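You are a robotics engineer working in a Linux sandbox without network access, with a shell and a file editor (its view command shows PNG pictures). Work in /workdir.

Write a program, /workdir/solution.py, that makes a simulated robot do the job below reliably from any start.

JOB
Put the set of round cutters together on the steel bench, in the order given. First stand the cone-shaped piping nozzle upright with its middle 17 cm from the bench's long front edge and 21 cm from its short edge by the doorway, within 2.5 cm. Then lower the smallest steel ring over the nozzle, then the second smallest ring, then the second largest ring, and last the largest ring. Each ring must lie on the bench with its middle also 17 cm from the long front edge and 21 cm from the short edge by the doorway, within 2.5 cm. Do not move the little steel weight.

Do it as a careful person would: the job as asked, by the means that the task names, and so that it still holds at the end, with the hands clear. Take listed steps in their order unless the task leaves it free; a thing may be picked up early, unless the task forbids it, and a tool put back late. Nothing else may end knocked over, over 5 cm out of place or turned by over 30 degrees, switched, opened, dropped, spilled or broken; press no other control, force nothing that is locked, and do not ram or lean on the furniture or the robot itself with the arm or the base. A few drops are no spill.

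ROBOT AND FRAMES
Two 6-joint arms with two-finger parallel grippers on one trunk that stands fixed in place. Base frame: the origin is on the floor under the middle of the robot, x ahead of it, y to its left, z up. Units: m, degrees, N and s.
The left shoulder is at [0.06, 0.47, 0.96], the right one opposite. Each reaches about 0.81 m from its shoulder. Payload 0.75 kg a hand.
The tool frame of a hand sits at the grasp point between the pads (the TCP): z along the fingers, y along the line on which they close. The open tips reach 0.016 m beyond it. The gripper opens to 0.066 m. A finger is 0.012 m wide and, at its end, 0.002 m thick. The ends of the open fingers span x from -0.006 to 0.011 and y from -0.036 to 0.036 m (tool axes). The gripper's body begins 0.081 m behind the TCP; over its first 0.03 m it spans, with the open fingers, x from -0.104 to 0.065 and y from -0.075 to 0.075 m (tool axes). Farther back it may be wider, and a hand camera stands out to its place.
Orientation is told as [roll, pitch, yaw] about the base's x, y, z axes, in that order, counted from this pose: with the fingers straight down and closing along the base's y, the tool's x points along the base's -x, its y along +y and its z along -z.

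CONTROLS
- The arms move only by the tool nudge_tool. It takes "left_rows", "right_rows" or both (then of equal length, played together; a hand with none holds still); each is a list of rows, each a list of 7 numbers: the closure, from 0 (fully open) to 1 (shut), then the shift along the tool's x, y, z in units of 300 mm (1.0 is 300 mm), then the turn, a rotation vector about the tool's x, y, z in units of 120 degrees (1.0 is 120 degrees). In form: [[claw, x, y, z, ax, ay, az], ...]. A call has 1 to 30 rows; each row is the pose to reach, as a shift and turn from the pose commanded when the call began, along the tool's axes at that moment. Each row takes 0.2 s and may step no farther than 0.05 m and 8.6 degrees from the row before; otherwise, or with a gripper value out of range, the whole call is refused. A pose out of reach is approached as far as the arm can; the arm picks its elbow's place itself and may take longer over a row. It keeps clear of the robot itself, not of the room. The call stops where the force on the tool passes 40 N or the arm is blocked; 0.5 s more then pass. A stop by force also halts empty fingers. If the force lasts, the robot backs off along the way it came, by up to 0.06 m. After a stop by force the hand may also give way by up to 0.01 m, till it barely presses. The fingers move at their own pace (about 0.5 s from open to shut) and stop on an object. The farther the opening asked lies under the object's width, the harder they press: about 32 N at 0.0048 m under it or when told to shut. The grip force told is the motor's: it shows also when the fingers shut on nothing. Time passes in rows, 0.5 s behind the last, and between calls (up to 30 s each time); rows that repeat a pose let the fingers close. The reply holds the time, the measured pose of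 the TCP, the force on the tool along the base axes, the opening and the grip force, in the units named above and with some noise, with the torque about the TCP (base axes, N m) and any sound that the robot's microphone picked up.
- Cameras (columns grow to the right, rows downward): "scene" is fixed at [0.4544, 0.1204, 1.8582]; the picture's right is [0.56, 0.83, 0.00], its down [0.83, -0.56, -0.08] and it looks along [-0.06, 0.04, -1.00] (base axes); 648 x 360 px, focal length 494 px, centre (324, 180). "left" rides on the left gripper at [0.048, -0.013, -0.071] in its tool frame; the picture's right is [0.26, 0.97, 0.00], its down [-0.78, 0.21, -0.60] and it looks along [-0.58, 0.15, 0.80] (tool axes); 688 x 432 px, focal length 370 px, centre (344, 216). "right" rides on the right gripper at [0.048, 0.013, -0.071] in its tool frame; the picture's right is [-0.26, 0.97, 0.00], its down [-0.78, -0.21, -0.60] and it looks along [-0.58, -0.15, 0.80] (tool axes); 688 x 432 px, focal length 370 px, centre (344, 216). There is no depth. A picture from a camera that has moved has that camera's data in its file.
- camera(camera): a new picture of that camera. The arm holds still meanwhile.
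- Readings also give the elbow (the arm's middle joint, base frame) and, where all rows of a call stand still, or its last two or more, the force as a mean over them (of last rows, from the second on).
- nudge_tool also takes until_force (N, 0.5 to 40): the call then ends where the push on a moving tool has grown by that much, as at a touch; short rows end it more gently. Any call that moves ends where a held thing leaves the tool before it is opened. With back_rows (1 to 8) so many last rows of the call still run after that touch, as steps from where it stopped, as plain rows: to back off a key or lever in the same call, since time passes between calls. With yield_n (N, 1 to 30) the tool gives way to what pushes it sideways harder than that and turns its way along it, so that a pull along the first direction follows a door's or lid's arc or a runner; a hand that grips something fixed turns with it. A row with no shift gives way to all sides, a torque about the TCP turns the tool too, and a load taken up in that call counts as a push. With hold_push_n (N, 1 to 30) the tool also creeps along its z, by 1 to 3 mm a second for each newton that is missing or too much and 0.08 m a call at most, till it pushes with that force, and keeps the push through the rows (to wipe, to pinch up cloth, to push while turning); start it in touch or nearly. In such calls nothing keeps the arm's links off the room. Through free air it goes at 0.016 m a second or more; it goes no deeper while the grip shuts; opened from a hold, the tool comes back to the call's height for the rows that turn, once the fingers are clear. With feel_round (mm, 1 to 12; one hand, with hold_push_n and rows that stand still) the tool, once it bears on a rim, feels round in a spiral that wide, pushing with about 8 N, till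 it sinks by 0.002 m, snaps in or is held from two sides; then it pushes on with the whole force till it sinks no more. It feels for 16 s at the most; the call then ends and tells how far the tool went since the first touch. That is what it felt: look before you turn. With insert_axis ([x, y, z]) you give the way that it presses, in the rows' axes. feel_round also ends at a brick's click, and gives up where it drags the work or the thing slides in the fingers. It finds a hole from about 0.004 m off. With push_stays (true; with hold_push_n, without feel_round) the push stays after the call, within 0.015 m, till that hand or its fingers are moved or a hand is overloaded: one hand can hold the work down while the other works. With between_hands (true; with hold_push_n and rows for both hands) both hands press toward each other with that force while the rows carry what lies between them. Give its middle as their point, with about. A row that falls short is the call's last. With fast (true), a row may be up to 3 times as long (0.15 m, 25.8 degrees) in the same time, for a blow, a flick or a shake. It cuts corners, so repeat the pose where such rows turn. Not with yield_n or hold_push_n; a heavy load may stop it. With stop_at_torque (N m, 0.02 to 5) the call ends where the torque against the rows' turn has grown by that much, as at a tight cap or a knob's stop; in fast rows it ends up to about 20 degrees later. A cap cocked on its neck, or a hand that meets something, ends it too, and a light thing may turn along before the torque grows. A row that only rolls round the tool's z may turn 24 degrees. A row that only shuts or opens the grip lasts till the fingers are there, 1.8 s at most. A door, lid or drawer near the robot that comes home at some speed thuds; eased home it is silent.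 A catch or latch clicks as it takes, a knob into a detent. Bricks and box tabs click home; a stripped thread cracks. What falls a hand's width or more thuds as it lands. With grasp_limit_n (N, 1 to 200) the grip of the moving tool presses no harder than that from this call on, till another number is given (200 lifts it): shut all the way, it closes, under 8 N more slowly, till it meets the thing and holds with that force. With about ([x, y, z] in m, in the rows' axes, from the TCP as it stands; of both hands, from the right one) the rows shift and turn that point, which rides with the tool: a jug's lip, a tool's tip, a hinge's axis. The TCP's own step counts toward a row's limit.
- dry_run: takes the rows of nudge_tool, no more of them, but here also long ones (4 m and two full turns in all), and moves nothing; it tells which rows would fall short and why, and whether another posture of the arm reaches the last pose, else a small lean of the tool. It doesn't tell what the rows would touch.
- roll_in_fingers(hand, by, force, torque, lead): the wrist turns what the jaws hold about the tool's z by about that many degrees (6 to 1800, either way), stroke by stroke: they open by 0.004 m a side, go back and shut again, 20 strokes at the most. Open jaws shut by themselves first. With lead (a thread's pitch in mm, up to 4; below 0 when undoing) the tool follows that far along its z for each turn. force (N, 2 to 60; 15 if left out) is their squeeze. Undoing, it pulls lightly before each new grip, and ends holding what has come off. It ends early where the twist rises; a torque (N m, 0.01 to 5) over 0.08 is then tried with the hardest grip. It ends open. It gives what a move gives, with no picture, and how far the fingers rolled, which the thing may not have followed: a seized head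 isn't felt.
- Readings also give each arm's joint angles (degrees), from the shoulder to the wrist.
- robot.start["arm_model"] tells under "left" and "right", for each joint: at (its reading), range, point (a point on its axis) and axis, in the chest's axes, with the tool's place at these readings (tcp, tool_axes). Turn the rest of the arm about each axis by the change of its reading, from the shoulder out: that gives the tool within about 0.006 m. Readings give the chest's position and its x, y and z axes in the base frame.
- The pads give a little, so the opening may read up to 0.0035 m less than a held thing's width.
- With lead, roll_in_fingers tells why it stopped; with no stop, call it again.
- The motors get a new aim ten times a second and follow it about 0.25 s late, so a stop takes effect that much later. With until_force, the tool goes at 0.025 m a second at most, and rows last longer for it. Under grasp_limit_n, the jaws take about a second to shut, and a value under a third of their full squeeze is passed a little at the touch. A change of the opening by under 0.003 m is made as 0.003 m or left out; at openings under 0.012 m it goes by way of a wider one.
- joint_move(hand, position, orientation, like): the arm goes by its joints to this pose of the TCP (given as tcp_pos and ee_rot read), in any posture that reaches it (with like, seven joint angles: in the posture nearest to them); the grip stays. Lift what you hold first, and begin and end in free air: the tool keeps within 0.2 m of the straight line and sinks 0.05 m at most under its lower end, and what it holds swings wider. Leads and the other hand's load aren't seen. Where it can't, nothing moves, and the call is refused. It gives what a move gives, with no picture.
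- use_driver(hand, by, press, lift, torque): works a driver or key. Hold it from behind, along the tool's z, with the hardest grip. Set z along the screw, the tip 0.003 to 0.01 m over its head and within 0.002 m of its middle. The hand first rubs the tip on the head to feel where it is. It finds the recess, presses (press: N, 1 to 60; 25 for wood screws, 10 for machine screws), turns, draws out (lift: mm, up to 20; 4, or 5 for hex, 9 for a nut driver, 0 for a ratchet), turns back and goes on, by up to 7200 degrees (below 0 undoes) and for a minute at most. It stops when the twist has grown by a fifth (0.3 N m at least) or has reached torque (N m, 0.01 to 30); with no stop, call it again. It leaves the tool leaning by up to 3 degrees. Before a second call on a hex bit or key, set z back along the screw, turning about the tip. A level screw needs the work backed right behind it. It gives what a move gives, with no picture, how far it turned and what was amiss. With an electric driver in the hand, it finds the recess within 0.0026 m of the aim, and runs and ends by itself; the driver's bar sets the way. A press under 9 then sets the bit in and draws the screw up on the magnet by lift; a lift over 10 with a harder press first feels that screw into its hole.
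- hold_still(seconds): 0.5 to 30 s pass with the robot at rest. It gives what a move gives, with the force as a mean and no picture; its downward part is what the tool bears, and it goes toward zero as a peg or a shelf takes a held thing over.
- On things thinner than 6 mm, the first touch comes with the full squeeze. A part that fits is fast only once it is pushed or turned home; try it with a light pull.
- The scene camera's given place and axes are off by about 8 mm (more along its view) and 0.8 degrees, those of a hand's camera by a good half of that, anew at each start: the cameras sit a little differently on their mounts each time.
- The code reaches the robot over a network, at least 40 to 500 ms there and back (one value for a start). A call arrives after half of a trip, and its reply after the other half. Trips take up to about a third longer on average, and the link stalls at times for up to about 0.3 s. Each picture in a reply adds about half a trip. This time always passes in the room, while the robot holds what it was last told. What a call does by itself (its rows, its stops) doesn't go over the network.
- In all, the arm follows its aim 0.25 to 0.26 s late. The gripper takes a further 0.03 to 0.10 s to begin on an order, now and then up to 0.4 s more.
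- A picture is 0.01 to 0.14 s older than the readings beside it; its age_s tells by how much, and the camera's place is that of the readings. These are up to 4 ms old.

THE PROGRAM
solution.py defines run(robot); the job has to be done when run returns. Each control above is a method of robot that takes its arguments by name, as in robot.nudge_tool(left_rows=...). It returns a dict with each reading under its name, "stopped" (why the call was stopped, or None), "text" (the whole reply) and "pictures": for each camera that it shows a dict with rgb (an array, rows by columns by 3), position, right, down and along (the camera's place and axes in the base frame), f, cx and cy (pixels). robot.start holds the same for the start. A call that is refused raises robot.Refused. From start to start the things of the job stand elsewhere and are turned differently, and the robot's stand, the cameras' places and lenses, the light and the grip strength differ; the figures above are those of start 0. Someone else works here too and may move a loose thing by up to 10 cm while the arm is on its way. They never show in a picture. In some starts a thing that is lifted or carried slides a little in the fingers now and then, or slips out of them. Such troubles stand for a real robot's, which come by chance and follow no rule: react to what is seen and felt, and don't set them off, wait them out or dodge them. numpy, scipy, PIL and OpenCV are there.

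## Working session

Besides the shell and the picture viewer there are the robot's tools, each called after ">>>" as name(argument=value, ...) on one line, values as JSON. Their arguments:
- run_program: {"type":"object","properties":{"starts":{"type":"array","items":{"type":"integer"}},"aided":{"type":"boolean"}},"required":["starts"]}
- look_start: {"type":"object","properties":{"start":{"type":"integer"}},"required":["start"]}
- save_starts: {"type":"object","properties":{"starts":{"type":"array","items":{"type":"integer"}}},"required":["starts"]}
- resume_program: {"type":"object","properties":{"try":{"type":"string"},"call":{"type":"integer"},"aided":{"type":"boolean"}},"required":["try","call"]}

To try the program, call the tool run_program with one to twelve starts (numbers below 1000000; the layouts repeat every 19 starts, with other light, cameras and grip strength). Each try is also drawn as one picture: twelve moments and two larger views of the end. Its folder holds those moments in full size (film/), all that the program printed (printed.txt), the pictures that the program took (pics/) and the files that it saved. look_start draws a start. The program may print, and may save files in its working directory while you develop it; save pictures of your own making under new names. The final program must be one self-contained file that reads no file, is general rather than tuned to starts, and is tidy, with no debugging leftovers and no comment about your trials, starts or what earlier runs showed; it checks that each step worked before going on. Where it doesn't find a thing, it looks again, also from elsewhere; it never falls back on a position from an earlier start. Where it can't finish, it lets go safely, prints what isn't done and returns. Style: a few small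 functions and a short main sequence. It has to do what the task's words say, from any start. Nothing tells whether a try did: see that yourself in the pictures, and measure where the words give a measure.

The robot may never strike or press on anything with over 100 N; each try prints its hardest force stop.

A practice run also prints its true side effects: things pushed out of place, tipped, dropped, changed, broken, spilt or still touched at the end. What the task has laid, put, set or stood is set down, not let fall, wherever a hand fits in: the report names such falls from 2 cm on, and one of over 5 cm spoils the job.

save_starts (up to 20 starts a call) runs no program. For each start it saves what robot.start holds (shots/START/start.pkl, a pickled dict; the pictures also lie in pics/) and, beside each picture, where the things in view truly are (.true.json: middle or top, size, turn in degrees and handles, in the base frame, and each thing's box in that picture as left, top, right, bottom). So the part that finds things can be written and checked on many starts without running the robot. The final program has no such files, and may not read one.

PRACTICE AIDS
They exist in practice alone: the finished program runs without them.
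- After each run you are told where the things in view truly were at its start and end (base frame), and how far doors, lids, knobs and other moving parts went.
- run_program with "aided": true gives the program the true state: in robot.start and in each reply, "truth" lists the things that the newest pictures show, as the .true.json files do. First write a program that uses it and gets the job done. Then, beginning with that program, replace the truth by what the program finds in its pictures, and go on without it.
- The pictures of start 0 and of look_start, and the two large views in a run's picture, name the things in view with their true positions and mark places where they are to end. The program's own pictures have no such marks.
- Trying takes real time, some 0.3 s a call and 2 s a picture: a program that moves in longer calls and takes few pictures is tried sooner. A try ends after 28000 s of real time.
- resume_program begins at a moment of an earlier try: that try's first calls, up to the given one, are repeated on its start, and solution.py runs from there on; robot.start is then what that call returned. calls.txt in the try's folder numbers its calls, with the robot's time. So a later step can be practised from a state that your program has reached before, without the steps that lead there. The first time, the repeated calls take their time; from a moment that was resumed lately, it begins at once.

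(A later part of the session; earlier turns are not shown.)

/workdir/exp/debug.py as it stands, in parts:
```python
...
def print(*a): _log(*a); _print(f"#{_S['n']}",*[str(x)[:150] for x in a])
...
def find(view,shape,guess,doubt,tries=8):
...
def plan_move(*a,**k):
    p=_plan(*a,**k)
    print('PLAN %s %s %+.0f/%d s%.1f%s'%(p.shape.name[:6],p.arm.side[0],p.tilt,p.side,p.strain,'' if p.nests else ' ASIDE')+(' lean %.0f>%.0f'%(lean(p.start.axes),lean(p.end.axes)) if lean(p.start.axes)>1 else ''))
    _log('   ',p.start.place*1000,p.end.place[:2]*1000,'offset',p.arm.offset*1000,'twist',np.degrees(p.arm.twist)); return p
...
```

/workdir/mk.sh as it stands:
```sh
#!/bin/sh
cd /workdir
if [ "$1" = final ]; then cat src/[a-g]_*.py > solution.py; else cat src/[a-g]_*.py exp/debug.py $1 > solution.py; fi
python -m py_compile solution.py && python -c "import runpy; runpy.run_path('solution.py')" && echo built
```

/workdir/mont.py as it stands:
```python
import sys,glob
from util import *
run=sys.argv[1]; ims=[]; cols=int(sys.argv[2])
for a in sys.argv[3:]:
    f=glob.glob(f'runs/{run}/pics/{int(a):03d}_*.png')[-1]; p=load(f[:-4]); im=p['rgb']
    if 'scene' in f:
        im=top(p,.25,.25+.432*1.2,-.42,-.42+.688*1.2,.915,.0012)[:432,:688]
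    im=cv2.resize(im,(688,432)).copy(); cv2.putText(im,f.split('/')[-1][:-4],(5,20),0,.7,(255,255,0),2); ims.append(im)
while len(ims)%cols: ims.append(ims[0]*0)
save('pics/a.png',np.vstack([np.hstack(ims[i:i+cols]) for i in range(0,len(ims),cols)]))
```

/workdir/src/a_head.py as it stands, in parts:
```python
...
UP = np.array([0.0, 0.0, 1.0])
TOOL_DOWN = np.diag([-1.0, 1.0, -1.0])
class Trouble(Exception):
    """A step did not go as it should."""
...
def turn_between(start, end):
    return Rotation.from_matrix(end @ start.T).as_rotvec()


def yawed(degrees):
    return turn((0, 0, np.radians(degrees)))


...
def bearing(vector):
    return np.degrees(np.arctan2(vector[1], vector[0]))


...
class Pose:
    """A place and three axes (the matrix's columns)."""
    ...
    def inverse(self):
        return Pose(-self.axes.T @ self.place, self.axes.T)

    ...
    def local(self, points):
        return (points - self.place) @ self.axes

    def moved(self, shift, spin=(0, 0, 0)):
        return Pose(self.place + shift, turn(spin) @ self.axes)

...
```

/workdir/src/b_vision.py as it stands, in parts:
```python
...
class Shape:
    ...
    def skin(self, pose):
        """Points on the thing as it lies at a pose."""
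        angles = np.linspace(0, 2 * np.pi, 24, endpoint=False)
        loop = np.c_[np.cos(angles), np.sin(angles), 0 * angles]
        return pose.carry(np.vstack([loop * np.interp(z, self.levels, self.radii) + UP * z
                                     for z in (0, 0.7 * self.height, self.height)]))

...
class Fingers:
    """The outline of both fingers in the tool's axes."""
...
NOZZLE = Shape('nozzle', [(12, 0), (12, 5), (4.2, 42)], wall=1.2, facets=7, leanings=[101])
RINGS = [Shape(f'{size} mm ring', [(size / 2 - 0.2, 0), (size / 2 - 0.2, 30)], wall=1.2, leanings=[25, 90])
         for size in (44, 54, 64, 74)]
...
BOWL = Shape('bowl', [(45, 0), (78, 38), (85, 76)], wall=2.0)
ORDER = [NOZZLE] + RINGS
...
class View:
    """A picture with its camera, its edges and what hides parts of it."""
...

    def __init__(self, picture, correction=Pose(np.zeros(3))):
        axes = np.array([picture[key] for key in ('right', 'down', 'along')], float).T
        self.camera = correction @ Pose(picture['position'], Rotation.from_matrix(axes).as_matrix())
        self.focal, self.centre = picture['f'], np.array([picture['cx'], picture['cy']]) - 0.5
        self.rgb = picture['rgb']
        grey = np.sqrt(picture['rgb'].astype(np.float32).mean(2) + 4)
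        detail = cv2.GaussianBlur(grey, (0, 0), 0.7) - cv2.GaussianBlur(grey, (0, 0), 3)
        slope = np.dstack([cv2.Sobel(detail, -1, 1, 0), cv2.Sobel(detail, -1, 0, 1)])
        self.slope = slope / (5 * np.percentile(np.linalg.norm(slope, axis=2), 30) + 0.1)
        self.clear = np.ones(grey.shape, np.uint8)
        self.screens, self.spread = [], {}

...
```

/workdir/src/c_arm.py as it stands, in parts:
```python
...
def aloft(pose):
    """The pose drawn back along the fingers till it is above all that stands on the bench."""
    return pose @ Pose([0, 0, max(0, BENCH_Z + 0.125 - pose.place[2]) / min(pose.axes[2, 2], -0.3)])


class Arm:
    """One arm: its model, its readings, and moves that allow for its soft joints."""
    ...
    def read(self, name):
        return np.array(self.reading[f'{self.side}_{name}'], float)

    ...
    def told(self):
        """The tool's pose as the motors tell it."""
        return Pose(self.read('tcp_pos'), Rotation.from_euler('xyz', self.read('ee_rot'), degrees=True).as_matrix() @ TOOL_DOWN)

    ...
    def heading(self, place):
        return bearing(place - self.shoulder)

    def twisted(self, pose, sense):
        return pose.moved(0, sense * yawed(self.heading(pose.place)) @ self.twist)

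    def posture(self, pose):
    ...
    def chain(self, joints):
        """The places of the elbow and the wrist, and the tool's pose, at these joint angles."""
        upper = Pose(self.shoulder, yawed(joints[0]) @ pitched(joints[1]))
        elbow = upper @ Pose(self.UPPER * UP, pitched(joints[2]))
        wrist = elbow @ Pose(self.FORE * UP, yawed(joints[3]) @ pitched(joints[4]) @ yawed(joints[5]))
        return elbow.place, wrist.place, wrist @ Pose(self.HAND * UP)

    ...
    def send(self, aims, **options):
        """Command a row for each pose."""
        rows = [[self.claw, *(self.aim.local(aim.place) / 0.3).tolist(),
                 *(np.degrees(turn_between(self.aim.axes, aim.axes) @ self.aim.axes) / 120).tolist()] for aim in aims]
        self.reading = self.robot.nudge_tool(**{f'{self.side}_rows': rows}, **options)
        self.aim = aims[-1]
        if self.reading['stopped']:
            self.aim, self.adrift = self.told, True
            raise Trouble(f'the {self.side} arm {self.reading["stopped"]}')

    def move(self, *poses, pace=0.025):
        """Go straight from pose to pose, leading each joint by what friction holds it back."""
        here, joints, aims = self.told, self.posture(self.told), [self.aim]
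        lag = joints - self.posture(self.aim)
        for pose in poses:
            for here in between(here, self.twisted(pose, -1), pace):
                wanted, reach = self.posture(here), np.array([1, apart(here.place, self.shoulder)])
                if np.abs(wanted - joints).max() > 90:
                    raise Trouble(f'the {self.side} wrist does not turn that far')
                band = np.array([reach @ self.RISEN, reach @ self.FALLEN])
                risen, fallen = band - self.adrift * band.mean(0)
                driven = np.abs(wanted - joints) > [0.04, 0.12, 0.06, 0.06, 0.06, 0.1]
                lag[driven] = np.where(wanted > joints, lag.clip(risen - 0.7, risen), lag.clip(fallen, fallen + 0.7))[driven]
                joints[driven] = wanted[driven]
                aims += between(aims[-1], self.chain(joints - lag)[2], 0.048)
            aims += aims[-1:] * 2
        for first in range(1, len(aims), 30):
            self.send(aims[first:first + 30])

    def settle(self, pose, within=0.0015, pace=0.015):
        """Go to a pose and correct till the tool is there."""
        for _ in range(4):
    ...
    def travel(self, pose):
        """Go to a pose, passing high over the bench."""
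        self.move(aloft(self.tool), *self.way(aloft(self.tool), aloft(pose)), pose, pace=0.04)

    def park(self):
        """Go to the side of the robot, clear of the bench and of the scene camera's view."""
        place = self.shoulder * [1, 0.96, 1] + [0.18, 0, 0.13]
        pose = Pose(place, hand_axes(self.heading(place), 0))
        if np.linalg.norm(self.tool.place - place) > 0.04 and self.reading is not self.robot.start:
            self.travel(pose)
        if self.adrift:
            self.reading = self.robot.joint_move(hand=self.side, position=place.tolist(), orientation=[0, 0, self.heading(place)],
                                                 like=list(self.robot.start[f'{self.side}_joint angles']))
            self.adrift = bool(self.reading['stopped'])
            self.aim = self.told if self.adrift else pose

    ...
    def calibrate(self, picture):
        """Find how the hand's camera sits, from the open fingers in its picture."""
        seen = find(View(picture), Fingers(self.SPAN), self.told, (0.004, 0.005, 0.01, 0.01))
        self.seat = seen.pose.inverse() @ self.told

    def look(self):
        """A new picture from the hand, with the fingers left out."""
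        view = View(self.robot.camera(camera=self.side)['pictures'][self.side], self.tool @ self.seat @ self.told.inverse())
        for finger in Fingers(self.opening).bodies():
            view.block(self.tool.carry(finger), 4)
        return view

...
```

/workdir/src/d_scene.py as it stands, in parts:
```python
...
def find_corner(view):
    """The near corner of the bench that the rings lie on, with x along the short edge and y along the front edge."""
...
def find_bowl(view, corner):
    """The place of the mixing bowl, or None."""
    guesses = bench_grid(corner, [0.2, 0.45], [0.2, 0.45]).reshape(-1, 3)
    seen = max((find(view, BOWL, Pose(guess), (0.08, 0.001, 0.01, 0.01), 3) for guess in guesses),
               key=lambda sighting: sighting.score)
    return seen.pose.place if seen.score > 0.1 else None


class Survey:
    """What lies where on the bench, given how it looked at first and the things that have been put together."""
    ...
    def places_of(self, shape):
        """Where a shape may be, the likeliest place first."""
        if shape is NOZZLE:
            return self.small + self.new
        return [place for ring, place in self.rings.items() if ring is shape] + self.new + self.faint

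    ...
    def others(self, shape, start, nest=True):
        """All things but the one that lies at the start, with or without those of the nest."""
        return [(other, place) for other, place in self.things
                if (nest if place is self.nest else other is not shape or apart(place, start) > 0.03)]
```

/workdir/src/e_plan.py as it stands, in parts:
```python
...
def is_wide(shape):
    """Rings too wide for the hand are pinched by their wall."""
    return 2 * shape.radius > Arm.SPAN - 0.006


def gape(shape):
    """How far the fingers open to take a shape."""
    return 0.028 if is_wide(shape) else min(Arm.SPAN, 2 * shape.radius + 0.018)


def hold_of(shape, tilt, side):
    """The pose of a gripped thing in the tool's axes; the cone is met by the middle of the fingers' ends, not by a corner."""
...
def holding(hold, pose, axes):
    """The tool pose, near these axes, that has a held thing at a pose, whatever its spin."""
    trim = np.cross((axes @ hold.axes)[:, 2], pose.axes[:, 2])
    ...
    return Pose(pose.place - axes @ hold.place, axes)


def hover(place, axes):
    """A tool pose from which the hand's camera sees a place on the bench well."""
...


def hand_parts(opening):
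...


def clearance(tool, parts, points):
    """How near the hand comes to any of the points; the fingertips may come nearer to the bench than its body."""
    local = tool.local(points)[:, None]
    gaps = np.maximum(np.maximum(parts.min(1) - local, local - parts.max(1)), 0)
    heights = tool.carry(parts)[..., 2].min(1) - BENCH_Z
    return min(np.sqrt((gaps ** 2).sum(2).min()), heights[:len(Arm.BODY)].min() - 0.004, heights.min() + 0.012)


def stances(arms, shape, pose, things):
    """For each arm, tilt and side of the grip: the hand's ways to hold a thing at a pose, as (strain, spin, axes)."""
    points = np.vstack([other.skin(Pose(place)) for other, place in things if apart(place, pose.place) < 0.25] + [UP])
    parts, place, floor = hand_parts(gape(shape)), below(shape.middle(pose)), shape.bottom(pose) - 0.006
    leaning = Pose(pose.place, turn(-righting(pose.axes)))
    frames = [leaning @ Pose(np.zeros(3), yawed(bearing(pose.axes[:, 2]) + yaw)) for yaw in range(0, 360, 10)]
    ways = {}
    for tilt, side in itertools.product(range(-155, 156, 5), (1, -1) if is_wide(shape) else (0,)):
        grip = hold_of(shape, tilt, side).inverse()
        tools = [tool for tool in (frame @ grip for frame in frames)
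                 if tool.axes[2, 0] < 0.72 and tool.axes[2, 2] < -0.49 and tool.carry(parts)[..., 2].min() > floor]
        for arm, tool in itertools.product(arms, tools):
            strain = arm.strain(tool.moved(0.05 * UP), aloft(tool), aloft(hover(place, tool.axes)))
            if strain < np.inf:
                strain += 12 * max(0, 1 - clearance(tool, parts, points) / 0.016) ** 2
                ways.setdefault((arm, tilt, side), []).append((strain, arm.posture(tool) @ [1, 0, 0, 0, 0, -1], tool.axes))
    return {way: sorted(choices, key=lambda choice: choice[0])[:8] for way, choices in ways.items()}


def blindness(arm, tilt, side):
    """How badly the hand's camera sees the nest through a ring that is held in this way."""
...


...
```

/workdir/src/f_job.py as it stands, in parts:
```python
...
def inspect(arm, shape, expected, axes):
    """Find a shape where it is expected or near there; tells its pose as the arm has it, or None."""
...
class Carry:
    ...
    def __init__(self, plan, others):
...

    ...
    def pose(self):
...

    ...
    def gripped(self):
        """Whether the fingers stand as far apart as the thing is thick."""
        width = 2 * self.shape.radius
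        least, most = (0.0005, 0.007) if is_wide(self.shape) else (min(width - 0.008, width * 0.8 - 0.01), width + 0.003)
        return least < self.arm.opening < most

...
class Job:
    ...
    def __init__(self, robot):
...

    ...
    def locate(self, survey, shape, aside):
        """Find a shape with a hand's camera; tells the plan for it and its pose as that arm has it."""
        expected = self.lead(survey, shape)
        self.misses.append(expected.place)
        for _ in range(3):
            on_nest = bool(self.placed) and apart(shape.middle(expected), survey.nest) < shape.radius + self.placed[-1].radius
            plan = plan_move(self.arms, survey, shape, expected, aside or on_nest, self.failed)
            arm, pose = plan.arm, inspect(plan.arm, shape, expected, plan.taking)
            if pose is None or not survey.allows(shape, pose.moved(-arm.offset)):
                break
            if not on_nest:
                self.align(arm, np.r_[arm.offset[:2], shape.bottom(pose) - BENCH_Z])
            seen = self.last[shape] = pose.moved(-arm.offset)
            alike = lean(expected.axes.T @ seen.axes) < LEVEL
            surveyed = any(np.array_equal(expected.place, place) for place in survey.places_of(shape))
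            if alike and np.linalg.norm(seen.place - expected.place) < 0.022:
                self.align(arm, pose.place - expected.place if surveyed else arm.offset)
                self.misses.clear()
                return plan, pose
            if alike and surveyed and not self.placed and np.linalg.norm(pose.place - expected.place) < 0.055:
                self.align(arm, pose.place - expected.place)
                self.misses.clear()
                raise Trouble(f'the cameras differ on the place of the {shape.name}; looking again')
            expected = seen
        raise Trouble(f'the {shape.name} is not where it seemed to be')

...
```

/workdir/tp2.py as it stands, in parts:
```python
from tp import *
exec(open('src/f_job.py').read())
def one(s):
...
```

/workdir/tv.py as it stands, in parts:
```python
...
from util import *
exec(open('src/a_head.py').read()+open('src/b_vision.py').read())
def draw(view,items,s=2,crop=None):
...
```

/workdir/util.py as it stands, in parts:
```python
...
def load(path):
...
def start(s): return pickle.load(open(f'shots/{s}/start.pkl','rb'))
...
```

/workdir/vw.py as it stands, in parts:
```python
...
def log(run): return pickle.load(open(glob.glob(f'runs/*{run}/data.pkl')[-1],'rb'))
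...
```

```bash
cd /workdir; export OMP_NUM_THREADS=1 OPENBLAS_NUM_THREADS=1; cat > tdr2.py <<'E'
import sys,pickle,os,re
RUN=sys.argv[1]; SIDE=sys.argv[2]; sys.argv=['x']
from vw import *
import util
def cam(p): return Pose(p['position'],Rotation.from_matrix(np.array([p[k] for k in('right','down','along')],float).T).as_matrix())
s=int(RUN.split('start')[1]); ST=util.start(s); L=log(RUN)
js=[x for x in sorted(glob.glob(f'runs/{RUN}/pics/*.json')) if not x.endswith('true.json') and 'scene' not in x and '/000_' not in x]
side=SIDE
t0=Pose(ST[side+'_tcp_pos'],Rotation.from_euler('xyz',ST[side+'_ee_rot'],degrees=True).as_matrix()@TOOL_DOWN)
c0=cam(ST['pictures'][side]); m0=t0.inverse()@c0
f0=find(View(ST['pictures'][side]),Fingers(.066),t0,(0.004,0.005,0.01,0.01)); print('start fingers in cam',(c0.local(f0.pose.place)*1000).round(1),round(f0.support,2))
for i,d in enumerate(L):
    if d['side']==side and d['opening']>.0655:
        p=util.load(js[i][:-5]); c=cam(p); t=c@m0.inverse()
        f=find(View(p),Fingers(.066),t,(0.004,0.005,0.01,0.01))
        tool=Pose(*d['tool']); dc=Pose(*d['camera'])
        print(i,'fingers in cam',(c.local(f.pose.place)*1000).round(1),round(f.support,2),'| assumed',(dc.local(tool.place)*1000).round(1),'rot',np.degrees(turn_between((tool.inverse()@dc).axes,m0.axes)).round(2),'base diff',((t.place-tool.place)*1000).round(1),'yaw',round(bearing(-tool.axes[:,0])))
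E
python tdr2.py 046_start90 right; python tdr2.py 046_start85 right
```

```text
start fingers in cam [-0.3 -0.2 79.1] 0.82
3 fingers in cam [-0.3 -0.2 79. ] 0.83 | assumed [ 0.5 -0.6 76.9] rot [0.06 0.03 0.06] base diff [2.  1.1 0.2] yaw 60
4 fingers in cam [-0.3 -0.2 79. ] 0.83 | assumed [ 0.  -0.8 77.8] rot [0.02 0.03 0.03] base diff [1.3 0.6 0.4] yaw 50
7 fingers in cam [-0.3 -0.3 79.2] 0.7 | assumed [ 0.6 -0.9 76.9] rot [ 0.02 -0.02  0.03] base diff [1.4 2.  0.1] yaw 90
10 fingers in cam [-0.3 -0.2 79.1] 0.81 | assumed [ 2.6 -1.1 78.5] rot [ 0.   -0.06  0.06] base diff [-0.8  3.  -0.6] yaw -170
11 fingers in cam [-0.3 -0.3 79.2] 0.84 | assumed [ 3.  -1.1 78.3] rot [ 0.08 -0.02  0.01] base diff [-0.7  3.3 -0.7] yaw -170
12 fingers in cam [-0.3 -0.2 79. ] 0.77 | assumed [-0.2 -0.8 78.6] rot [0.08 0.06 0.06] base diff [ 0.6 -0.1  0.4] yaw 10
17 fingers in cam [-0.3 -0.3 79.3] 0.74 | assumed [ 2.7 -0.5 78.2] rot [ 0.06 -0.05  0.03] base diff [-1.3  2.8 -0.8] yaw -150
18 fingers in cam [-0.3 -0.3 79.3] 0.74 | assumed [ 2.7 -0.5 78.5] rot [ 0.06 -0.03  0.08] base diff [-1.3  2.7 -0.5] yaw -150
20 fingers in cam [-0.3 -0.3 79.2] 0.78 | assumed [ 2.8  0.1 78. ] rot [ 0.01 -0.05  0.1 ] base diff [-1.6  2.7 -0.8] yaw -131
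21 fingers in cam [-0.3 -0.4 79.3] 0.83 | assumed [ 1.6  0.9 78.4] rot [0.06 0.03 0.03] base diff [-1.9  1.2 -0.5] yaw -80
27 fingers in cam [-0.3 -0.3 79.1] 0.8 | assumed [ 1.6  0.7 78.3] rot [ 0.02 -0.04  0.03] base diff [-2.   1.  -0.6] yaw -80
32 fingers in cam [-0.3 -0.3 79.1] 0.77 | assumed [ 1.5 -2.2 78.7] rot [ 0.03 -0.06  0.04] base diff [ 1.2  2.4 -0.3] yaw 120
33 fingers in cam [-0.3 -0.4 79.3] 0.66 | assumed [-0.2 -0.6 77.4] rot [0.07 0.03 0.03] base diff [1.5 0.7 0.3] yaw 40
34 fingers in cam [-0.3 -0.2 79. ] 0.8 | assumed [-0.2 -0.9 77.8] rot [ 0.   -0.    0.03] base diff [1.2 0.5 0.6] yaw 40
37 fingers in cam [-0.3 -0.2 79.1] 0.76 | assumed [ 1.4 -2.  78.6] rot [-0.07 -0.09  0.03] base diff [ 1.2  2.2 -0.4] yaw 120
38 fingers in cam [-0.3 -0.3 79.2] 0.83 | assumed [-0.1 -0.7 78. ] rot [ 0.02 -0.02  0.04] base diff [ 1.1 -0.   0.5] yaw 20
39 fingers in cam [-0.3 -0.3 79.1] 0.84 | assumed [-0.3 -0.7 78.2] rot [ 0.01 -0.01  0.02] base diff [0.8 0.1 0.5] yaw 20
40 fingers in cam [-0.4 -0.2 79. ] 0.79 | assumed [ 2.4 -1.3 77.9] rot [ 0.03 -0.03  0.04] base diff [ 0.   3.  -0.9] yaw 171
41 fingers in cam [-0.4 -0.2 79.1] 0.78 | assumed [ 2.3 -1.3 78.1] rot [ 0.06 -0.05  0.05] base diff [ 0.   2.9 -0.7] yaw 170
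42 fingers in cam [-0.3 -0.2 79.1] 0.79 | assumed [-0.3 -0.9 77.9] rot [ 0.03 -0.01  0.03] base diff [1.3 0.4 0.3] yaw 30
43 fingers in cam [-0.3 -0.3 79.1] 0.82 | assumed [-0.1 -1.1 78.3] rot [0.03 0.04 0.06] base diff [0.9 0.  0.7] yaw 27
44 fingers in cam [-0.3 -0.3 79.1] 0.85 | assumed [ 0.1 -0.6 78.2] rot [0.08 0.01 0.07] base diff [ 1.  -0.1  0.2] yaw 27
46 fingers in cam [-0.3 -0.3 79.3] 0.8 | assumed [ 2.9 -0.9 78.4] rot [ 0.1  -0.02  0.01] base diff [-1.1  3.1 -0.6] yaw -159
47 fingers in cam [-0.3 -0.3 79.4] 0.81 | assumed [ 2.9 -0.8 78.5] rot [ 0.04 -0.05  0.07] base diff [-1.2  3.  -0.3] yaw -156
48 fingers in cam [-0.3 -0.4 79.4] 0.85 | assumed [ 2.6 -1.  78.2] rot [-0.05  0.01 -0.05] base diff [-0.7  3.  -0.9] yaw -170
49 fingers in cam [-0.3 -0.3 79.4] 0.85 | assumed [ 2.7 -1.1 78.4] rot [ 0.02 -0.   -0.01] base diff [-0.7  3.  -0.7] yaw -170
50 fingers in cam [-0.3 -0.4 79.4] 0.82 | assumed [ 3.  -1.  78.6] rot [ 0.   -0.05  0.06] base diff [-1.2  3.2 -0.5] yaw -160
51 fingers in cam [-0.3 -0.4 79.4] 0.82 | assumed [ 2.7 -0.9 78.5] rot [ 0.05 -0.04 -0.01] base diff [-1.1  2.8 -0.6] yaw -160
52 fingers in cam [-0.3 -0.3 79.3] 0.71 | assumed [-0.2 -0.9 78.4] rot [0.03 0.05 0.01] base diff [ 0.9 -0.   0.4] yaw 20
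57 fingers in cam [-0.3 -0.4 79.4] 0.85 | assumed [ 0.7  0.7 78.9] rot [ 0.02 -0.01  0.05] base diff [-1.4  0.1 -0. ] yaw -40
58 fingers in cam [-0.3 -0.4 79.4] 0.84 | assumed [ 0.9  0.6 78.9] rot [ 0.07 -0.03  0.04] base diff [-1.5 -0.1  0.1] yaw -41
59 fingers in cam [-0.3 -0.3 79.4] 0.85 | assumed [-0.2 -0.9 78.2] rot [-0.02  0.01  0.02] base diff [0.9 0.  0.7] yaw 21
60 fingers in cam [-0.3 -0.3 79.4] 0.85 | assumed [-0.4 -0.6 78.4] rot [0.04 0.05 0.03] base diff [0.6 0.2 0.3] yaw 20
start fingers in cam [-0.5 -7.5 95.2] 0.86
0 fingers in cam [-0.4 -7.6 95.5] 0.78 | assumed [-0.2 -6.7 95.8] rot [ 0.02 -0.1   0.02] base diff [-0.7 -0.6 -0.4] yaw 40
3 fingers in cam [-0.5 -7.7 95.8] 0.86 | assumed [-2.8 -6.  95.8] rot [ 0.15 -0.09 -0.02] base diff [ 1.4 -2.5 -0.1] yaw -170
4 fingers in cam [-0.5 -7.7 95.8] 0.84 | assumed [-2.4 -5.3 95.9] rot [ 0.13 -0.14 -0.  ] base diff [ 0.8 -2.8 -0.1] yaw 160
10 fingers in cam [-0.5 -7.6 95.7] 0.85 | assumed [-2.2 -5.4 95.8] rot [ 0.14 -0.12 -0.  ] base diff [ 0.9 -2.6 -0.2] yaw 160
11 fingers in cam [-0.4 -7.7 95.7] 0.89 | assumed [-0.4 -6.4 96.2] rot [ 0.07 -0.09 -0.06] base diff [-0.9 -1.   0.4] yaw 60
12 fingers in cam [-0.4 -7.7 95.7] 0.85 | assumed [ 0.  -6.1 95.6] rot [ 0.04 -0.11 -0.08] base diff [-0.6 -1.4 -0.3] yaw 60
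13 fingers in cam [-0.4 -7.7 95.7] 0.87 | assumed [-0.2 -6.6 96. ] rot [ 0.04 -0.04 -0.01] base diff [-0.6 -1.   0.3] yaw 60
26 fingers in cam [-0.4 -7.7 95.6] 0.71 | assumed [-0.2 -7.2 95.2] rot [-0.03 -0.06 -0.02] base diff [-0.2 -0.3 -0.2] yaw 20
27 fingers in cam [-0.4 -7.7 95.6] 0.82 | assumed [ 0.1 -7.  95.5] rot [ 0.05 -0.08 -0.07] base diff [-0.4 -0.7  0.1] yaw 30
28 fingers in cam [-0.4 -7.7 95.6] 0.75 | assumed [-0.6 -7.2 95.3] rot [0.05 0.04 0.01] base diff [-0.3  0.  -0.1] yaw 20
```

```bash
cd /workdir; export OMP_NUM_THREADS=1 OPENBLAS_NUM_THREADS=1; cat > tbowl.py <<'E'
import sys,pickle,os,re
sys.argv=['x']
from vw import *
import util
fs=sorted(glob.glob('runs/046_start90/pics/*_scene.png'))
corner=None; prev=None
for f in fs[1:]:
    v=View(util.load(f[:-4]))
    if corner is None: corner=find_corner(v); prev=find_bowl(v,corner)
    prev=find(v,BOWL,Pose(prev),(0.03,0.001,0.01,0.01),3).pose.place
    print(os.path.basename(f),(prev*1000).round())
E
python tbowl.py; python mont.py 046_start90 3 77 79 112 118 185 187
```

```text
003_scene.png [ 677. -278.  900.]
030_scene.png [ 677. -278.  901.]
036_scene.png [ 677. -278.  901.]
067_scene.png [ 677. -278.  901.]
068_scene.png [ 677. -278.  901.]
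093_scene.png [ 677. -278.  901.]
104_scene.png [ 677. -277.  902.]
105_scene.png [ 677. -277.  902.]
116_scene.png [ 677. -277.  902.]
124_scene.png [ 677. -277.  902.]
136_scene.png [ 677. -277.  902.]
177_scene.png [ 680. -316.  902.]
193_scene.png [ 680. -316.  903.]
210_scene.png [ 680. -316.  903.]
212_scene.png [ 680. -316.  903.]
217_scene.png [ 680. -316.  903.]
225_scene.png [ 680. -316.  903.]
241_scene.png [ 680. -315.  904.]
243_scene.png [ 680. -315.  904.]
248_scene.png [ 680. -315.  904.]
256_scene.png [ 699. -329.  904.]
266_scene.png [ 699. -329.  904.]
290_scene.png [ 699. -329.  905.]
303_scene.png [ 699. -329.  905.]
313_scene.png [ 699. -329.  905.]
325_scene.png [ 699. -329.  905.]
333_scene.png [ 699. -328.  905.]
335_scene.png [ 699. -328.  905.]
342_scene.png [ 699. -328.  905.]
349_scene.png [ 699. -328.  906.]
351_scene.png [ 699. -328.  906.]Traceback (most recent call last):
  File "/workdir/mont.py", line 5, in <module>
    f=glob.glob(f'runs/{run}/pics/{int(a):03d}_*.png')[-1]; p=load(f[:-4]); im=p['rgb']
      ~~~~~~~~~~~~~~~~~~~~~~~~~~~~~~~~~~~~~~~~~~~~~~~~^^^^
IndexError: list index out of range
```

```bash
cd /workdir; export OMP_NUM_THREADS=1 OPENBLAS_NUM_THREADS=1; cat > tb2.py <<'E'
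import sys,pickle,os,re
sys.argv=['x']
from vw import *
import util
class Rb: start=util.start(90)
arms=[Arm(Rb,s) for s in('left','right')]
arms[1].offset=np.array([-2.4,21.4,-17.6])/1000; arms[1].twist=np.radians([5.7,-5.2,0]); arms[0].offset=np.array([18.2,11.5,-1.1])/1000
bowl=np.array([.677,-.278,.9]); S=RINGS[0]
things=[(BOWL,bowl),(NOZZLE,np.array([.736,-.05,.9]))]
pts=np.vstack([o.skin(Pose(p)) for o,p in things])
for place in ([.65,-.132,.9],[.6437,-.148,.9]):
    pose=Pose(place); W=stances(arms,S,pose,things); rows=[]
    for (arm,tilt,side),ch in W.items():
        for st,spin,axes in ch[:2]:
            tool=holding(hold_of(S,tilt,side),pose,axes)
            rows.append((st,arm.side,tilt,round(bearing(-axes[:,0])),round(spin),round(1000*clearance(tool,hand_parts(gape(S)),pts)),round(1000*clearance(hover(pose.place,axes),hand_parts(.066),pts))))
    print(place)
    for r in sorted(rows)[:14]: print('  %.1f'%r[0],*r[1:])
W=stances(arms,S,Pose([.5,-.036,.9]),[(RINGS[1],np.array([.428,-.024,.9])),(RINGS[2],np.array([.41,-.118,.9]))]+things)
for (arm,tilt,side),ch in W.items(): print(arm.side[0],tilt,'%.1f+%.1f'%(ch[0][0],blindness(arm,tilt,side)),round(ch[0][1]),end=' | ')
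E
python tb2.py
```

```text
[0.65, -0.132, 0.9]
  3.4 right 55 0 -34 14 64
  4.3 right 55 10 -28 10 49
  4.5 right 50 0 -24 15 62
  4.7 right 50 10 -15 9 47
  6.8 right 45 10 -6 8 45
  9.0 right 60 0 -45 6 63
  9.3 right 60 10 -45 6 50
  10.4 right -40 -170 179 7 31
  13.5 right -45 -170 173 1 31
  14.1 right -45 -160 189 0 23
  14.1 right 45 30 30 0 16
  16.1 right -40 -160 193 0 25
  17.0 right 40 30 30 0 15
  17.6 right 40 40 46 0 1
[0.6437, -0.148, 0.9]
  4.5 right 55 -10 -40 13 71
  6.9 right 50 -10 -32 11 69
  8.7 right 60 -10 -48 6 63
  8.9 right 55 0 -38 5 58
  9.1 right 60 0 -50 6 60
  10.4 right 50 0 -27 3 56
  12.8 right 45 0 -19 2 54
  13.2 right 45 30 31 0 12
  13.4 right -45 -160 188 0 16
  13.5 right -45 180 160 1 30
  14.0 right -40 -160 193 0 17
  14.3 right 40 30 31 0 12
  14.6 right 40 40 48 0 0
  14.8 right -40 -130 -117 0 13
l -45 12.1+0.0 -180 | r -45 12.1+0.0 -68 | l -40 5.2+0.0 -180 | r -40 6.7+0.0 164 | l -35 7.1+0.0 -193 | r -35 6.1+0.0 169 | l -30 18.3+0.0 118 | r -30 9.8+0.0 204 | r -25 11.8+0.0 207 | r 25 8.7+12.0 27 | r 30 6.0+12.0 2 | l 35 6.2+12.0 -24 | r 35 4.2+12.0 -2 | l 40 4.5+12.0 -9 | r 40 4.3+12.0 -15 | l 45 7.0+12.0 -2 | r 45 7.6+12.0 -21 | l 50 13.3+12.0 -3 | r 50 7.5+12.0 119 | l 55 14.8+12.0 11 | r 55 7.1+12.0 123 | l 60 15.6+12.0 -125 | r 60 8.1+12.0 128 | 
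```

```bash
cd /workdir; export OMP_NUM_THREADS=1 OPENBLAS_NUM_THREADS=1; python - <<'E'
import glob,re,numpy as np
errs={}; grips={}
for f in sorted(glob.glob('runs/02[0-9]_*/log.txt')+glob.glob('runs/03[0-9]_*/log.txt')+glob.glob('runs/04[0-9]_*/log.txt')):
    shape=None; prev=None
    for l in open(f):
        m=re.match(r'PLAN (\S+)',l)
        if m: shape=m[1]
        m=re.match(r' #(\d+) (\w) (\w+) z(-?\d+) err \[(.*?)\].* o([\d.]+)',l)
        if m:
            e=np.linalg.norm([float(x) for x in m[5].split()])
            if not('046_start90' in f and m[2]=='l'): errs.setdefault(m[3],[]).append((e,f.split('/')[1],m[1]))
            if m[3]=='take' and prev and prev[0]=='take' and float(m[6])<prev[1]-3: grips.setdefault(shape,[]).append(float(m[6]))
            prev=(m[3],float(m[6]))
for k,v in errs.items(): 
    v.sort(); print(k,len(v),np.percentile([x[0] for x in v],[50,99]).round(1),[(round(a),b,c) for a,b,c in v[-4:]])
for k,v in grips.items(): print(k,len(v),sorted(v)[:8],max(v))
E
```

```text
inspect 398 [ 3.2 10.8] [(11, '033_start24', '117'), (12, '026_start24', '164'), (12, '040_start43', '4'), (14, '026_start24', '180')]
take 1026 [1.9 6. ] [(7, '035_start33', '39'), (9, '041_start43', '18'), (15, '033_start24', '150'), (29, '033_start24', '155')]
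set_down 153 [ 1.9 10. ] [(6, '039_start43', '24'), (8, '026_start28', '13'), (12, '039_start43', '86'), (74, '033_start24', '131')]
sink 1715 [1.4 5.1] [(5, '026_start20', '16'), (5, '035_start33', '249'), (8, '035_start33', '150'), (10, '039_start43', '88')]
let_go 250 [2.2 5.4] [(5, '026_start24', '190'), (5, '034_start27', '92'), (6, '026_start24', '11'), (6, '039_start43', '11')]
park 335 [3.  5.5] [(6, '039_start43', '35'), (6, '034_start26', '240'), (7, '026_start24', '50'), (7, '033_start24', '191')]
read_nest 193 [2.2 5.6] [(5, '020_start7', '214'), (6, '034_start26', '143'), (6, '026_start25', '180'), (7, '035_start33', '279')]
bring_over 264 [1.9 5.2] [(5, '020_start7', '40'), (5, '021_start18', '146'), (6, '035_start33', '144'), (8, '034_start29', '78')]
confirm 141 [2.3 5.4] [(5, '021_start8', '134'), (5, '020_start1', '95'), (6, '021_start8', '178'), (6, '026_start24', '133')]
lower_over 40 [3.5 7.6] [(7, '035_start31', '125'), (7, '021_start16', '143'), (8, '034_start27', '145'), (8, '021_start8', '164')]
put_away 7 [1.8 3.3] [(2, '034_start27', '170'), (2, '035_start33', '77'), (3, '035_start33', '112'), (3, '033_start24', '181')]
nozzle 63 [0.0, 16.6, 16.6, 16.6, 16.8, 16.8, 16.9, 17.0] 40.9
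44 49 [40.8, 40.9, 40.9, 41.0, 41.0, 41.0, 41.0, 41.0] 42.9
54 37 [37.7, 50.2, 50.3, 50.3, 50.4, 50.6, 50.6, 50.6] 53.0
64 35 [1.6, 1.6, 1.8, 1.8, 2.2, 2.3, 2.9, 3.0] 5.0
74 35 [1.8, 1.8, 1.8, 1.8, 1.8, 1.9, 1.9, 1.9] 4.5
```

```bash
cd /workdir; mkdir -p old/src12 && cp src/* old/src12/; python - <<'E'
def edit(p,pairs):
    s=open(p).read()
    for a,b in pairs:
        assert s.count(a)==1,(p,a)
        s=s.replace(a,b)
    open(p,'w').write(s)
edit('src/b_vision.py',[
("""    def __init__(self, picture, correction=Pose(np.zeros(3))):
""","""    def __init__(self, picture, camera=None):
"""),
("""        self.camera = correction @ Pose(picture['position'], Rotation.from_matrix(axes).as_matrix())
""","""        self.camera = camera or Pose(picture['position'], Rotation.from_matrix(axes).as_matrix())
"""),
])
edit('src/c_arm.py',[
("""        return pose.moved(0, sense * yawed(self.heading(pose.place)) @ self.twist)
""","""        \"\"\"A pose with the hand's twist put in or taken out; the wrist keeps its height.\"\"\"
        turned = pose.moved(0, sense * yawed(self.heading(pose.place)) @ self.twist)
        return turned.moved(UP * self.HAND * (turned.axes[2, 2] - pose.axes[2, 2]))
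"""),
("""        if self.reading['stopped']:
            self.aim, self.adrift = self.told, True
            raise Trouble(f'the {self.side} arm {self.reading["stopped"]}')

""","""        if self.reading['stopped']:
            self.halt(self.reading['stopped'])

    def halt(self, reason):
        \"\"\"End a move that went wrong; where the motors aim is then only roughly known.\"\"\"
        self.aim, self.adrift = self.told, True
        raise Trouble(f'the {self.side} arm {reason}')

"""),
("""            self.send(aims[first:first + 30])
""","""            self.send(aims[first:first + 30])
        if np.linalg.norm(self.told.place - self.chain(joints)[2].place) > 0.025:
            self.halt('fell short')
"""),
("""            self.travel(pose)
        if self.adrift:
""","""            self.travel(pose)
            self.adrift |= np.linalg.norm(self.tool.place - place) > 0.008
        if self.adrift:
"""),
("""        seen = find(View(picture), Fingers(self.SPAN), self.told, (0.004, 0.005, 0.01, 0.01))
        self.seat = seen.pose.inverse() @ self.told
""","""        view = View(picture)
        self.seat = find(view, Fingers(self.SPAN), self.told, (0.004, 0.005, 0.01, 0.01)).pose.inverse() @ view.camera
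"""),
("""self.tool @ self.seat @ self.told.inverse())""","""self.tool @ self.seat)"""),
])
edit('src/e_plan.py',[
("""    \"\"\"How near the hand comes to any of the points; the fingertips may come nearer to the bench than its body.\"\"\"
    local = tool.local(points)[:, None]
    gaps = np.maximum(np.maximum(parts.min(1) - local, local - parts.max(1)), 0)
""","""    \"\"\"How near the hand comes to any of the points on its way in; its fingertips may come nearer to the bench than its body.\"\"\"
    local = tool.local(points)[:, None]
    gaps = np.maximum(np.maximum(parts.min(1) - [0, 0, 0.08] - local, local - parts.max(1)), 0)
"""),
("""            strain = arm.strain(tool.moved(0.05 * UP), aloft(tool), aloft(hover(place, tool.axes)))
            if strain < np.inf:
                strain += 12 * max(0, 1 - clearance(tool, parts, points) / 0.016) ** 2
""","""            looking = hover(place, tool.axes)
            strain = arm.strain(tool.moved(0.05 * UP), aloft(tool), aloft(looking))
            if strain < np.inf and clearance(looking, parts, points) > 0.008:
                closeness = max(0, 1 - clearance(tool, parts, points) / 0.016)
                strain += 12 * closeness ** 2 + 30 * closeness ** 8
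"""),
])
edit('src/f_job.py',[
("""        \"\"\"Whether the fingers stand as far apart as the thing is thick.\"\"\"
        width = 2 * self.shape.radius
        least, most = (0.0005, 0.007) if is_wide(self.shape) else (min(width - 0.008, width * 0.8 - 0.01), width + 0.003)
""","""        \"\"\"Whether the fingers stand as far apart as the thing is thick; once it is lifted, it may have slid.\"\"\"
        width = 2 * self.shape.radius
        least = width * 0.8 - 0.01 if self.origin or self.shape is NOZZLE else width - 0.008
        least, most = (0.0005, 0.007) if is_wide(self.shape) else (least, width + 0.003)
"""),
("""            arm, pose = plan.arm, inspect(plan.arm, shape, expected, plan.taking)
""","""            arm = plan.arm
            next(other for other in self.arms if other is not arm).park()
            pose = inspect(arm, shape, expected, plan.taking)
"""),
])
E
diff -r src old/src12 | grep -c '^<'; grep -n "View(" src/*.py exp/*.py vw.py replay.py | cut -c1-160
```

```text
30
src/c_arm.py:177:        view = View(picture)
src/c_arm.py:182:        view = View(self.robot.camera(camera=self.side)['pictures'][self.side], self.tool @ self.seat)
src/f_job.py:278:        view = View(self.robot.camera(camera='scene')['pictures']['scene'])
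vw.py:7:    pl,ax=d['camera']; v=View(dict(position=pl,right=ax[:,0],down=ax[:,1],along=ax[:,2],f=d['f'],cx=d['centre'][0]+.5,cy=d['centre'][1]+.5,rgb=cv2.imdec
```

```bash
cd /workdir; export OMP_NUM_THREADS=1 OPENBLAS_NUM_THREADS=1; cat > tplan.py <<'E'
import sys,glob,time
from util import *
import util
exec(''.join(open(f).read() for f in sorted(glob.glob(sys.argv[1]+'/[a-f]_*.py'))))
for s in range(60,79):
    class Rb: start=util.start(s)
    arms=[Arm(Rb,x) for x in('left','right')]
    v=View(util.load(sorted(glob.glob(f'runs/03[67]_start{s}/pics/*_scene.png'))[1][:-4] if s!=71 else sorted(glob.glob(f'runs/036_start{s}/pics/*_scene.png'))[1][:-4]))
    sv=Survey(v,v,find_corner(v),[]); out=[]; t=time.time()
    for shape in ORDER:
        pl=sv.places_of(shape)[0]
        for hop in range(3):
            try: p=plan_move(arms,sv,shape,Pose(pl),False,[])
            except Trouble as e: out.append(str(e)); break
            out.append('%s:%s%+d/%d s%.1f%s'%(shape.name[:2],p.arm.side[0],p.tilt,p.side,p.strain,'' if p.nests else ' ASIDE'))
            sv.things=sv.others(shape,pl)+[(shape,sv.nest if p.nests else p.end.place)]; pl=p.end.place
            if p.nests: break
    print(s%19,' | '.join(out),'t%d'%(time.time()-t),flush=True)
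E
(timeout 570 python tplan.py old/src12 > /tmp/p_old.txt 2>&1 &); timeout 570 python tplan.py src > /tmp/p_new.txt 2>&1; sleep 3; paste -d'\n' /tmp/p_old.txt /tmp/p_new.txt
```

```text
3 no:l+0/0 s0.0 | 44:l-20/0 s0.8 | 54:l-10/0 s0.3 | 64:l-20/1 s0.8 | 74:l-15/1 s0.5 t11
3 no:l+0/0 s0.0 | 44:l-20/0 s0.8 | 54:l-10/0 s0.3 | 64:l-20/1 s0.8 | 74:l-15/1 s0.5 t15
4 no:l+40/0 s2.8 | 44:r-35/0 s3.2 | 54:r-25/0 s1.0 | 64:r-25/-1 s1.2 | 74:r-25/-1 s1.0 t11
4 no:l+40/0 s2.8 | 44:r-35/0 s3.2 | 54:r-25/0 s1.0 | 64:r-25/-1 s1.2 | 74:r-25/-1 s1.0 t14
5 no:l+55/0 s7.9 ASIDE | no:r+40/0 s3.3 | 44:r+50/0 s9.2 ASIDE | 44:r-35/0 s4.2 | 54:r-30/0 s5.6 | 64:r-35/1 s3.6 | 74:r-35/-1 s1.9 t16
5 no:l+55/0 s7.9 ASIDE | no:r+40/0 s3.3 | 44:r+50/0 s9.3 ASIDE | 44:r-35/0 s4.3 | 54:r-30/0 s5.7 | 64:r-35/1 s3.6 | 74:r-35/-1 s1.9 t19
6 no:l+55/0 s7.6 | 44:r-30/0 s4.4 | 54:r+20/0 s0.7 ASIDE | 54:r-30/0 s2.0 | 64:r-35/-1 s2.1 | 74:r-35/-1 s1.7 t17
6 no:l+55/0 s7.6 | 44:r-30/0 s4.4 | 54:r+20/0 s0.7 ASIDE | 54:r-30/0 s2.0 | 64:r-35/-1 s2.1 | 74:r-35/-1 s1.7 t21
7 no:l+10/0 s0.1 | 44:l-20/0 s0.8 | 54:l-10/0 s0.4 | 64:l-20/1 s1.1 | 74:l-15/1 s0.6 t11
7 no:l+10/0 s0.1 | 44:l-20/0 s0.8 | 54:l-10/0 s0.4 | 64:l-20/1 s1.1 | 74:l-15/1 s0.6 t14
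8 no:l+5/0 s0.0 | 44:l-20/0 s0.8 | 54:l-15/0 s0.6 | 64:l-15/1 s0.5 | 74:l-10/1 s0.4 t11
8 no:l+5/0 s0.0 | 44:l-20/0 s0.8 | 54:l-15/0 s0.6 | 64:l-15/1 s0.5 | 74:l-10/1 s0.4 t14
9 no:r+15/0 s0.3 | 44:r-25/0 s1.0 | 54:r-10/0 s0.1 | 64:r-10/-1 s0.1 | 74:r-10/-1 s0.1 t12
9 no:r+15/0 s0.3 | 44:r-25/0 s1.0 | 54:r-10/0 s0.1 | 64:r-10/-1 s0.1 | 74:r-10/-1 s0.1 t15
10 no:l+20/0 s0.9 | 44:l-35/0 s2.5 | 54:l-25/0 s4.7 | 64:l-35/-1 s3.7 | 74:l-30/1 s1.3 t9
10 no:l+20/0 s0.9 | 44:l-35/0 s2.5 | 54:l-25/0 s4.7 | 64:l-35/-1 s3.7 | 74:l-30/1 s1.3 t11
11 no:l+30/0 s0.9 | 44:l-35/0 s2.4 | 54:l-30/0 s1.4 | 64:l-40/1 s3.3 | 74:l-30/1 s1.4 t8
11 no:l+30/0 s0.9 | 44:l-35/0 s2.4 | 54:l-30/0 s1.4 | 64:l-40/1 s3.3 | 74:l-30/1 s1.4 t10
12 no:l+10/0 s0.1 | 44:l-30/0 s1.8 | 54:l-10/0 s0.5 | 64:l-25/1 s1.9 | 74:l-20/1 s0.8 t10
12 no:l+10/0 s0.1 | 44:l-30/0 s1.8 | 54:l-10/0 s0.5 | 64:l-25/1 s1.9 | 74:l-20/1 s0.8 t13
13 no:r+5/0 s0.0 | 44:r-10/0 s0.2 | 54:r-10/0 s0.1 | 64:r-10/-1 s0.1 | 74:r-10/-1 s0.1 t13
13 no:r+5/0 s0.0 | 44:r-10/0 s0.2 | 54:r-10/0 s0.1 | 64:r-10/-1 s0.1 | 74:r-10/-1 s0.1 t17
14 no:l+55/0 s14.0 | 44:r-40/0 s12.4 | 54:l-40/0 s2.8 | 64:r-30/-1 s1.5 | 74:l+50/1 s4.7 ASIDE | 74:l-40/1 s2.3 t32
14 no:l+55/0 s7.2 ASIDE | no:r+35/0 s4.3 | 44:r-40/0 s12.6 | 54:l-40/0 s2.8 | 64:r-30/-1 s1.5 | 74:l+50/1 s4.7 ASIDE | 74:l-40/1 s2.3 t38
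15 no:l+0/0 s0.0 | 44:l-15/0 s0.6 | 54:l-10/0 s0.4 | 64:l-35/1 s2.4 | 74:l-25/1 s1.0 t12
15 no:l+0/0 s0.0 | 44:l-15/0 s0.6 | 54:l-10/0 s0.4 | 64:l-35/1 s2.4 | 74:l-25/1 s1.0 t13
16 no:l+20/0 s0.4 | 44:l-30/0 s1.5 | 54:l-25/0 s1.1 | 64:l-25/1 s1.1 | 74:l-20/1 s1.0 t9
16 no:l+20/0 s0.4 | 44:l-30/0 s1.5 | 54:l-25/0 s1.1 | 64:l-25/1 s1.1 | 74:l-20/1 s1.0 t11
17 no:l+15/0 s0.3 | 44:l-35/0 s1.7 | 54:l-20/0 s1.0 | 64:l-20/1 s1.2 | 74:l-20/1 s0.8 t10
17 no:l+15/0 s0.3 | 44:l-35/0 s1.7 | 54:l-20/0 s1.0 | 64:l-20/1 s1.2 | 74:l-20/1 s0.8 t11
18 no:l+15/0 s0.2 | 44:l-30/0 s1.4 | 54:l-20/0 s0.8 | 64:l-25/1 s1.5 | 74:l-20/1 s0.8 t10
18 no:l+15/0 s0.2 | 44:l-30/0 s1.4 | 54:l-20/0 s0.8 | 64:l-25/1 s1.5 | 74:l-20/1 s0.8 t10
0 no:l+5/0 s0.2 | 44:l-30/0 s2.3 | 54:l-10/0 s0.7 | 64:l-25/1 s1.4 | 74:l-15/1 s0.7 t10
0 no:l+5/0 s0.2 | 44:l-30/0 s2.3 | 54:l-10/0 s0.7 | 64:l-25/1 s1.4 | 74:l-15/1 s0.7 t13
1 no:l+5/0 s0.1 | 44:l-20/0 s1.1 | 54:l-15/0 s0.6 | 64:l-20/1 s0.8 | 74:l-15/1 s0.5 t12
1 no:l+5/0 s0.1 | 44:l-20/0 s1.1 | 54:l-15/0 s0.6 | 64:l-20/1 s0.8 | 74:l-15/1 s0.5 t11
2 no:l+40/0 s3.4 | 44:r-35/0 s7.0 | 54:r-25/0 s1.0 | 64:r-25/-1 s1.2 | 74:r-25/-1 s1.0 t10
```

```bash
cd /workdir; tail -n 1 /tmp/p_new.txt; ./mk.sh
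```

```text
1 no:l+5/0 s0.1 | 44:l-20/0 s1.1 | 54:l-15/0 s0.6 | 64:l-20/1 s0.8 | 74:l-15/1 s0.5 t11
built
```

>>> run_program(starts=[90,81])

```text
start 90: the program ran to its end; ended at 672 s after 260 calls; force stops 0; side effects: none; picture: runs/047_start90/film.png
truly, at the start (base frame, m): star piping nozzle middle [0.693, 0.102, 0.921], turned 112.0 degrees; main bench top [1.07, -0.25, 0.9], turned -90.0 degrees; pastry ring middle [0.662, -0.124, 0.915], turned -73.0 degrees; pastry ring middle [0.437, -0.015, 0.915], turned -164.0 degrees; pastry ring middle [0.42, -0.11, 0.915], turned -90.0 degrees; pastry ring middle [0.33, -0.067, 0.915], turned 5.0 degrees; bench scraper middle [0.481, -0.216, 0.911], turned -100.0 degrees; dome bonbon mould middle [0.49, -0.42, 0.912], turned 180.0 degrees
truly, at the end (base frame, m): star piping nozzle middle [0.514, -0.018, 0.921], turned 166.0 degrees; main bench top [1.07, -0.25, 0.9], turned -90.0 degrees; pastry ring middle [0.519, -0.022, 0.915], turned -47.0 degrees; pastry ring middle [0.518, -0.022, 0.915], turned -161.0 degrees; pastry ring middle [0.519, -0.022, 0.915], turned -122.0 degrees; pastry ring middle [0.519, -0.023, 0.915], turned -11.0 degrees; dome bonbon mould middle [0.49, -0.42, 0.912], turned 180.0 degrees; bench scraper middle [0.481, -0.216, 0.911], turned -100.0 degrees; rubber spatula middle [0.557, -0.569, 0.906], turned -176.0 degrees
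#3 PLAN nozzle l +50/0 s5.4 ASIDE
#24 PLAN nozzle r +55/0 s7.7
#28 Trouble: the nozzle is not where it seemed to be
#30 Trouble: the nozzle is out of reach
#31 PLAN nozzle l +60/0 s25.5 ASIDE
#35 Trouble: the nozzle is not where it seemed to be
#37 PLAN nozzle l +40/0 s7.7
#41 PLAN nozzle r +50/0 s6.8
#44 PLAN nozzle r +50/0 s6.8
#66 PLAN nozzle r +40/0 s3.7
#68 Trouble: the cameras differ on the place of the nozzle; looking again
#70 PLAN nozzle r +50/0 s7.3
#72 Trouble: the cameras differ on the place of the nozzle; looking again
#74 PLAN nozzle r +45/0 s3.6
#99 PLAN 44 mm  r +55/0 s10.6 ASIDE
#120 PLAN 44 mm  l -40/0 s8.0
#143 THREAD 44 True [ -1.7   0.4 -23.8]
#155 PLAN 54 mm  l -40/0 s2.4
#181 THREAD 54 True [ -0.3   0.4 -20.5]
#192 PLAN 64 mm  r -35/-1 s1.9
#217 THREAD 64 True [  0.5  -1.1 -18. ]
#224 PLAN 74 mm  r -35/-1 s1.7
#250 THREAD 74 True [ -1.3  -0.6 -19.2]
#260 Done.
#260 real 1921 pics 55

start 81: the program ran to its end; ended at 796 s after 344 calls; force stops 1, the hardest at 40 N; side effects: none; picture: runs/047_start81/film.png
truly, at the start (base frame, m): star piping nozzle middle [0.685, 0.11, 0.921], turned 120.0 degrees; pastry ring middle [0.636, -0.023, 0.915], turned 1.0 degrees; pastry ring middle [0.484, -0.066, 0.915], turned 164.0 degrees; pastry ring middle [0.528, -0.146, 0.915], turned -45.0 degrees; pastry ring middle [0.44, -0.15, 0.915], turned -45.0 degrees; bench scraper middle [0.646, -0.178, 0.911], turned -55.0 degrees
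truly, at the end (base frame, m): star piping nozzle middle [0.587, -0.084, 0.921], turned 106.0 degrees; pastry ring middle [0.593, -0.081, 0.915], turned -2.0 degrees; pastry ring middle [0.595, -0.082, 0.915], turned 141.0 degrees; pastry ring middle [0.594, -0.081, 0.915], turned -32.0 degrees; pastry ring middle [0.595, -0.081, 0.915], turned -63.0 degrees
#3 PLAN nozzle l +55/0 s8.6 ASIDE
#28 PLAN nozzle r +40/0 s2.7
#37 Trouble: the nozzle is no longer where it was
#39 PLAN nozzle r +35/0 s3.2
#63 PLAN 44 mm  r +50/0 s13.5 ASIDE
#85 PLAN 44 mm  r +40/0 s19.2
#110 THREAD 44 True [  0.8  -0.5 -19.5]
#121 PLAN 54 mm  r -30/0 s6.6
#146 Trouble: the right arm stopped in row 4 (right hand): the force on the tool passed its limit at 40 N (the readings are from after the stop); the comma
#149 PLAN 54 mm  r -35/0 s9.1
#171 THREAD 54 False [ 0.5  1.1 -0.6]
#182 THREAD 54 True [ -1.4  -0.8 -23.1]
#191 PLAN 64 mm  r -40/1 s4.3
#216 THREAD 64 True [ -0.1   0.2 -15. ]
#223 PLAN 74 mm  r -35/-1 s2.0
#246 THREAD 74 False [0.4 1.4 2.2]
#255 THREAD 74 False [2.1 0.5 0.5]
#264 THREAD 74 False [-0.4  1.7 -2. ]
#272 THREAD 74 False [0.6 0.4 3.2]
#279 THREAD 74 False [ 0.3  0.8 -2.5]
#289 THREAD 74 False [1.8 1.3 3.4]
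#296 THREAD 74 False [-0.3 -0.2  0.9]
#306 Trouble: the 74 mm ring does not go over the 64 mm ring
#308 PLAN 74 mm  r -35/-1 s2.9
#333 THREAD 74 True [ -0.8   0.5 -16.3]
#344 Done.
#344 real 2306 pics 69
```

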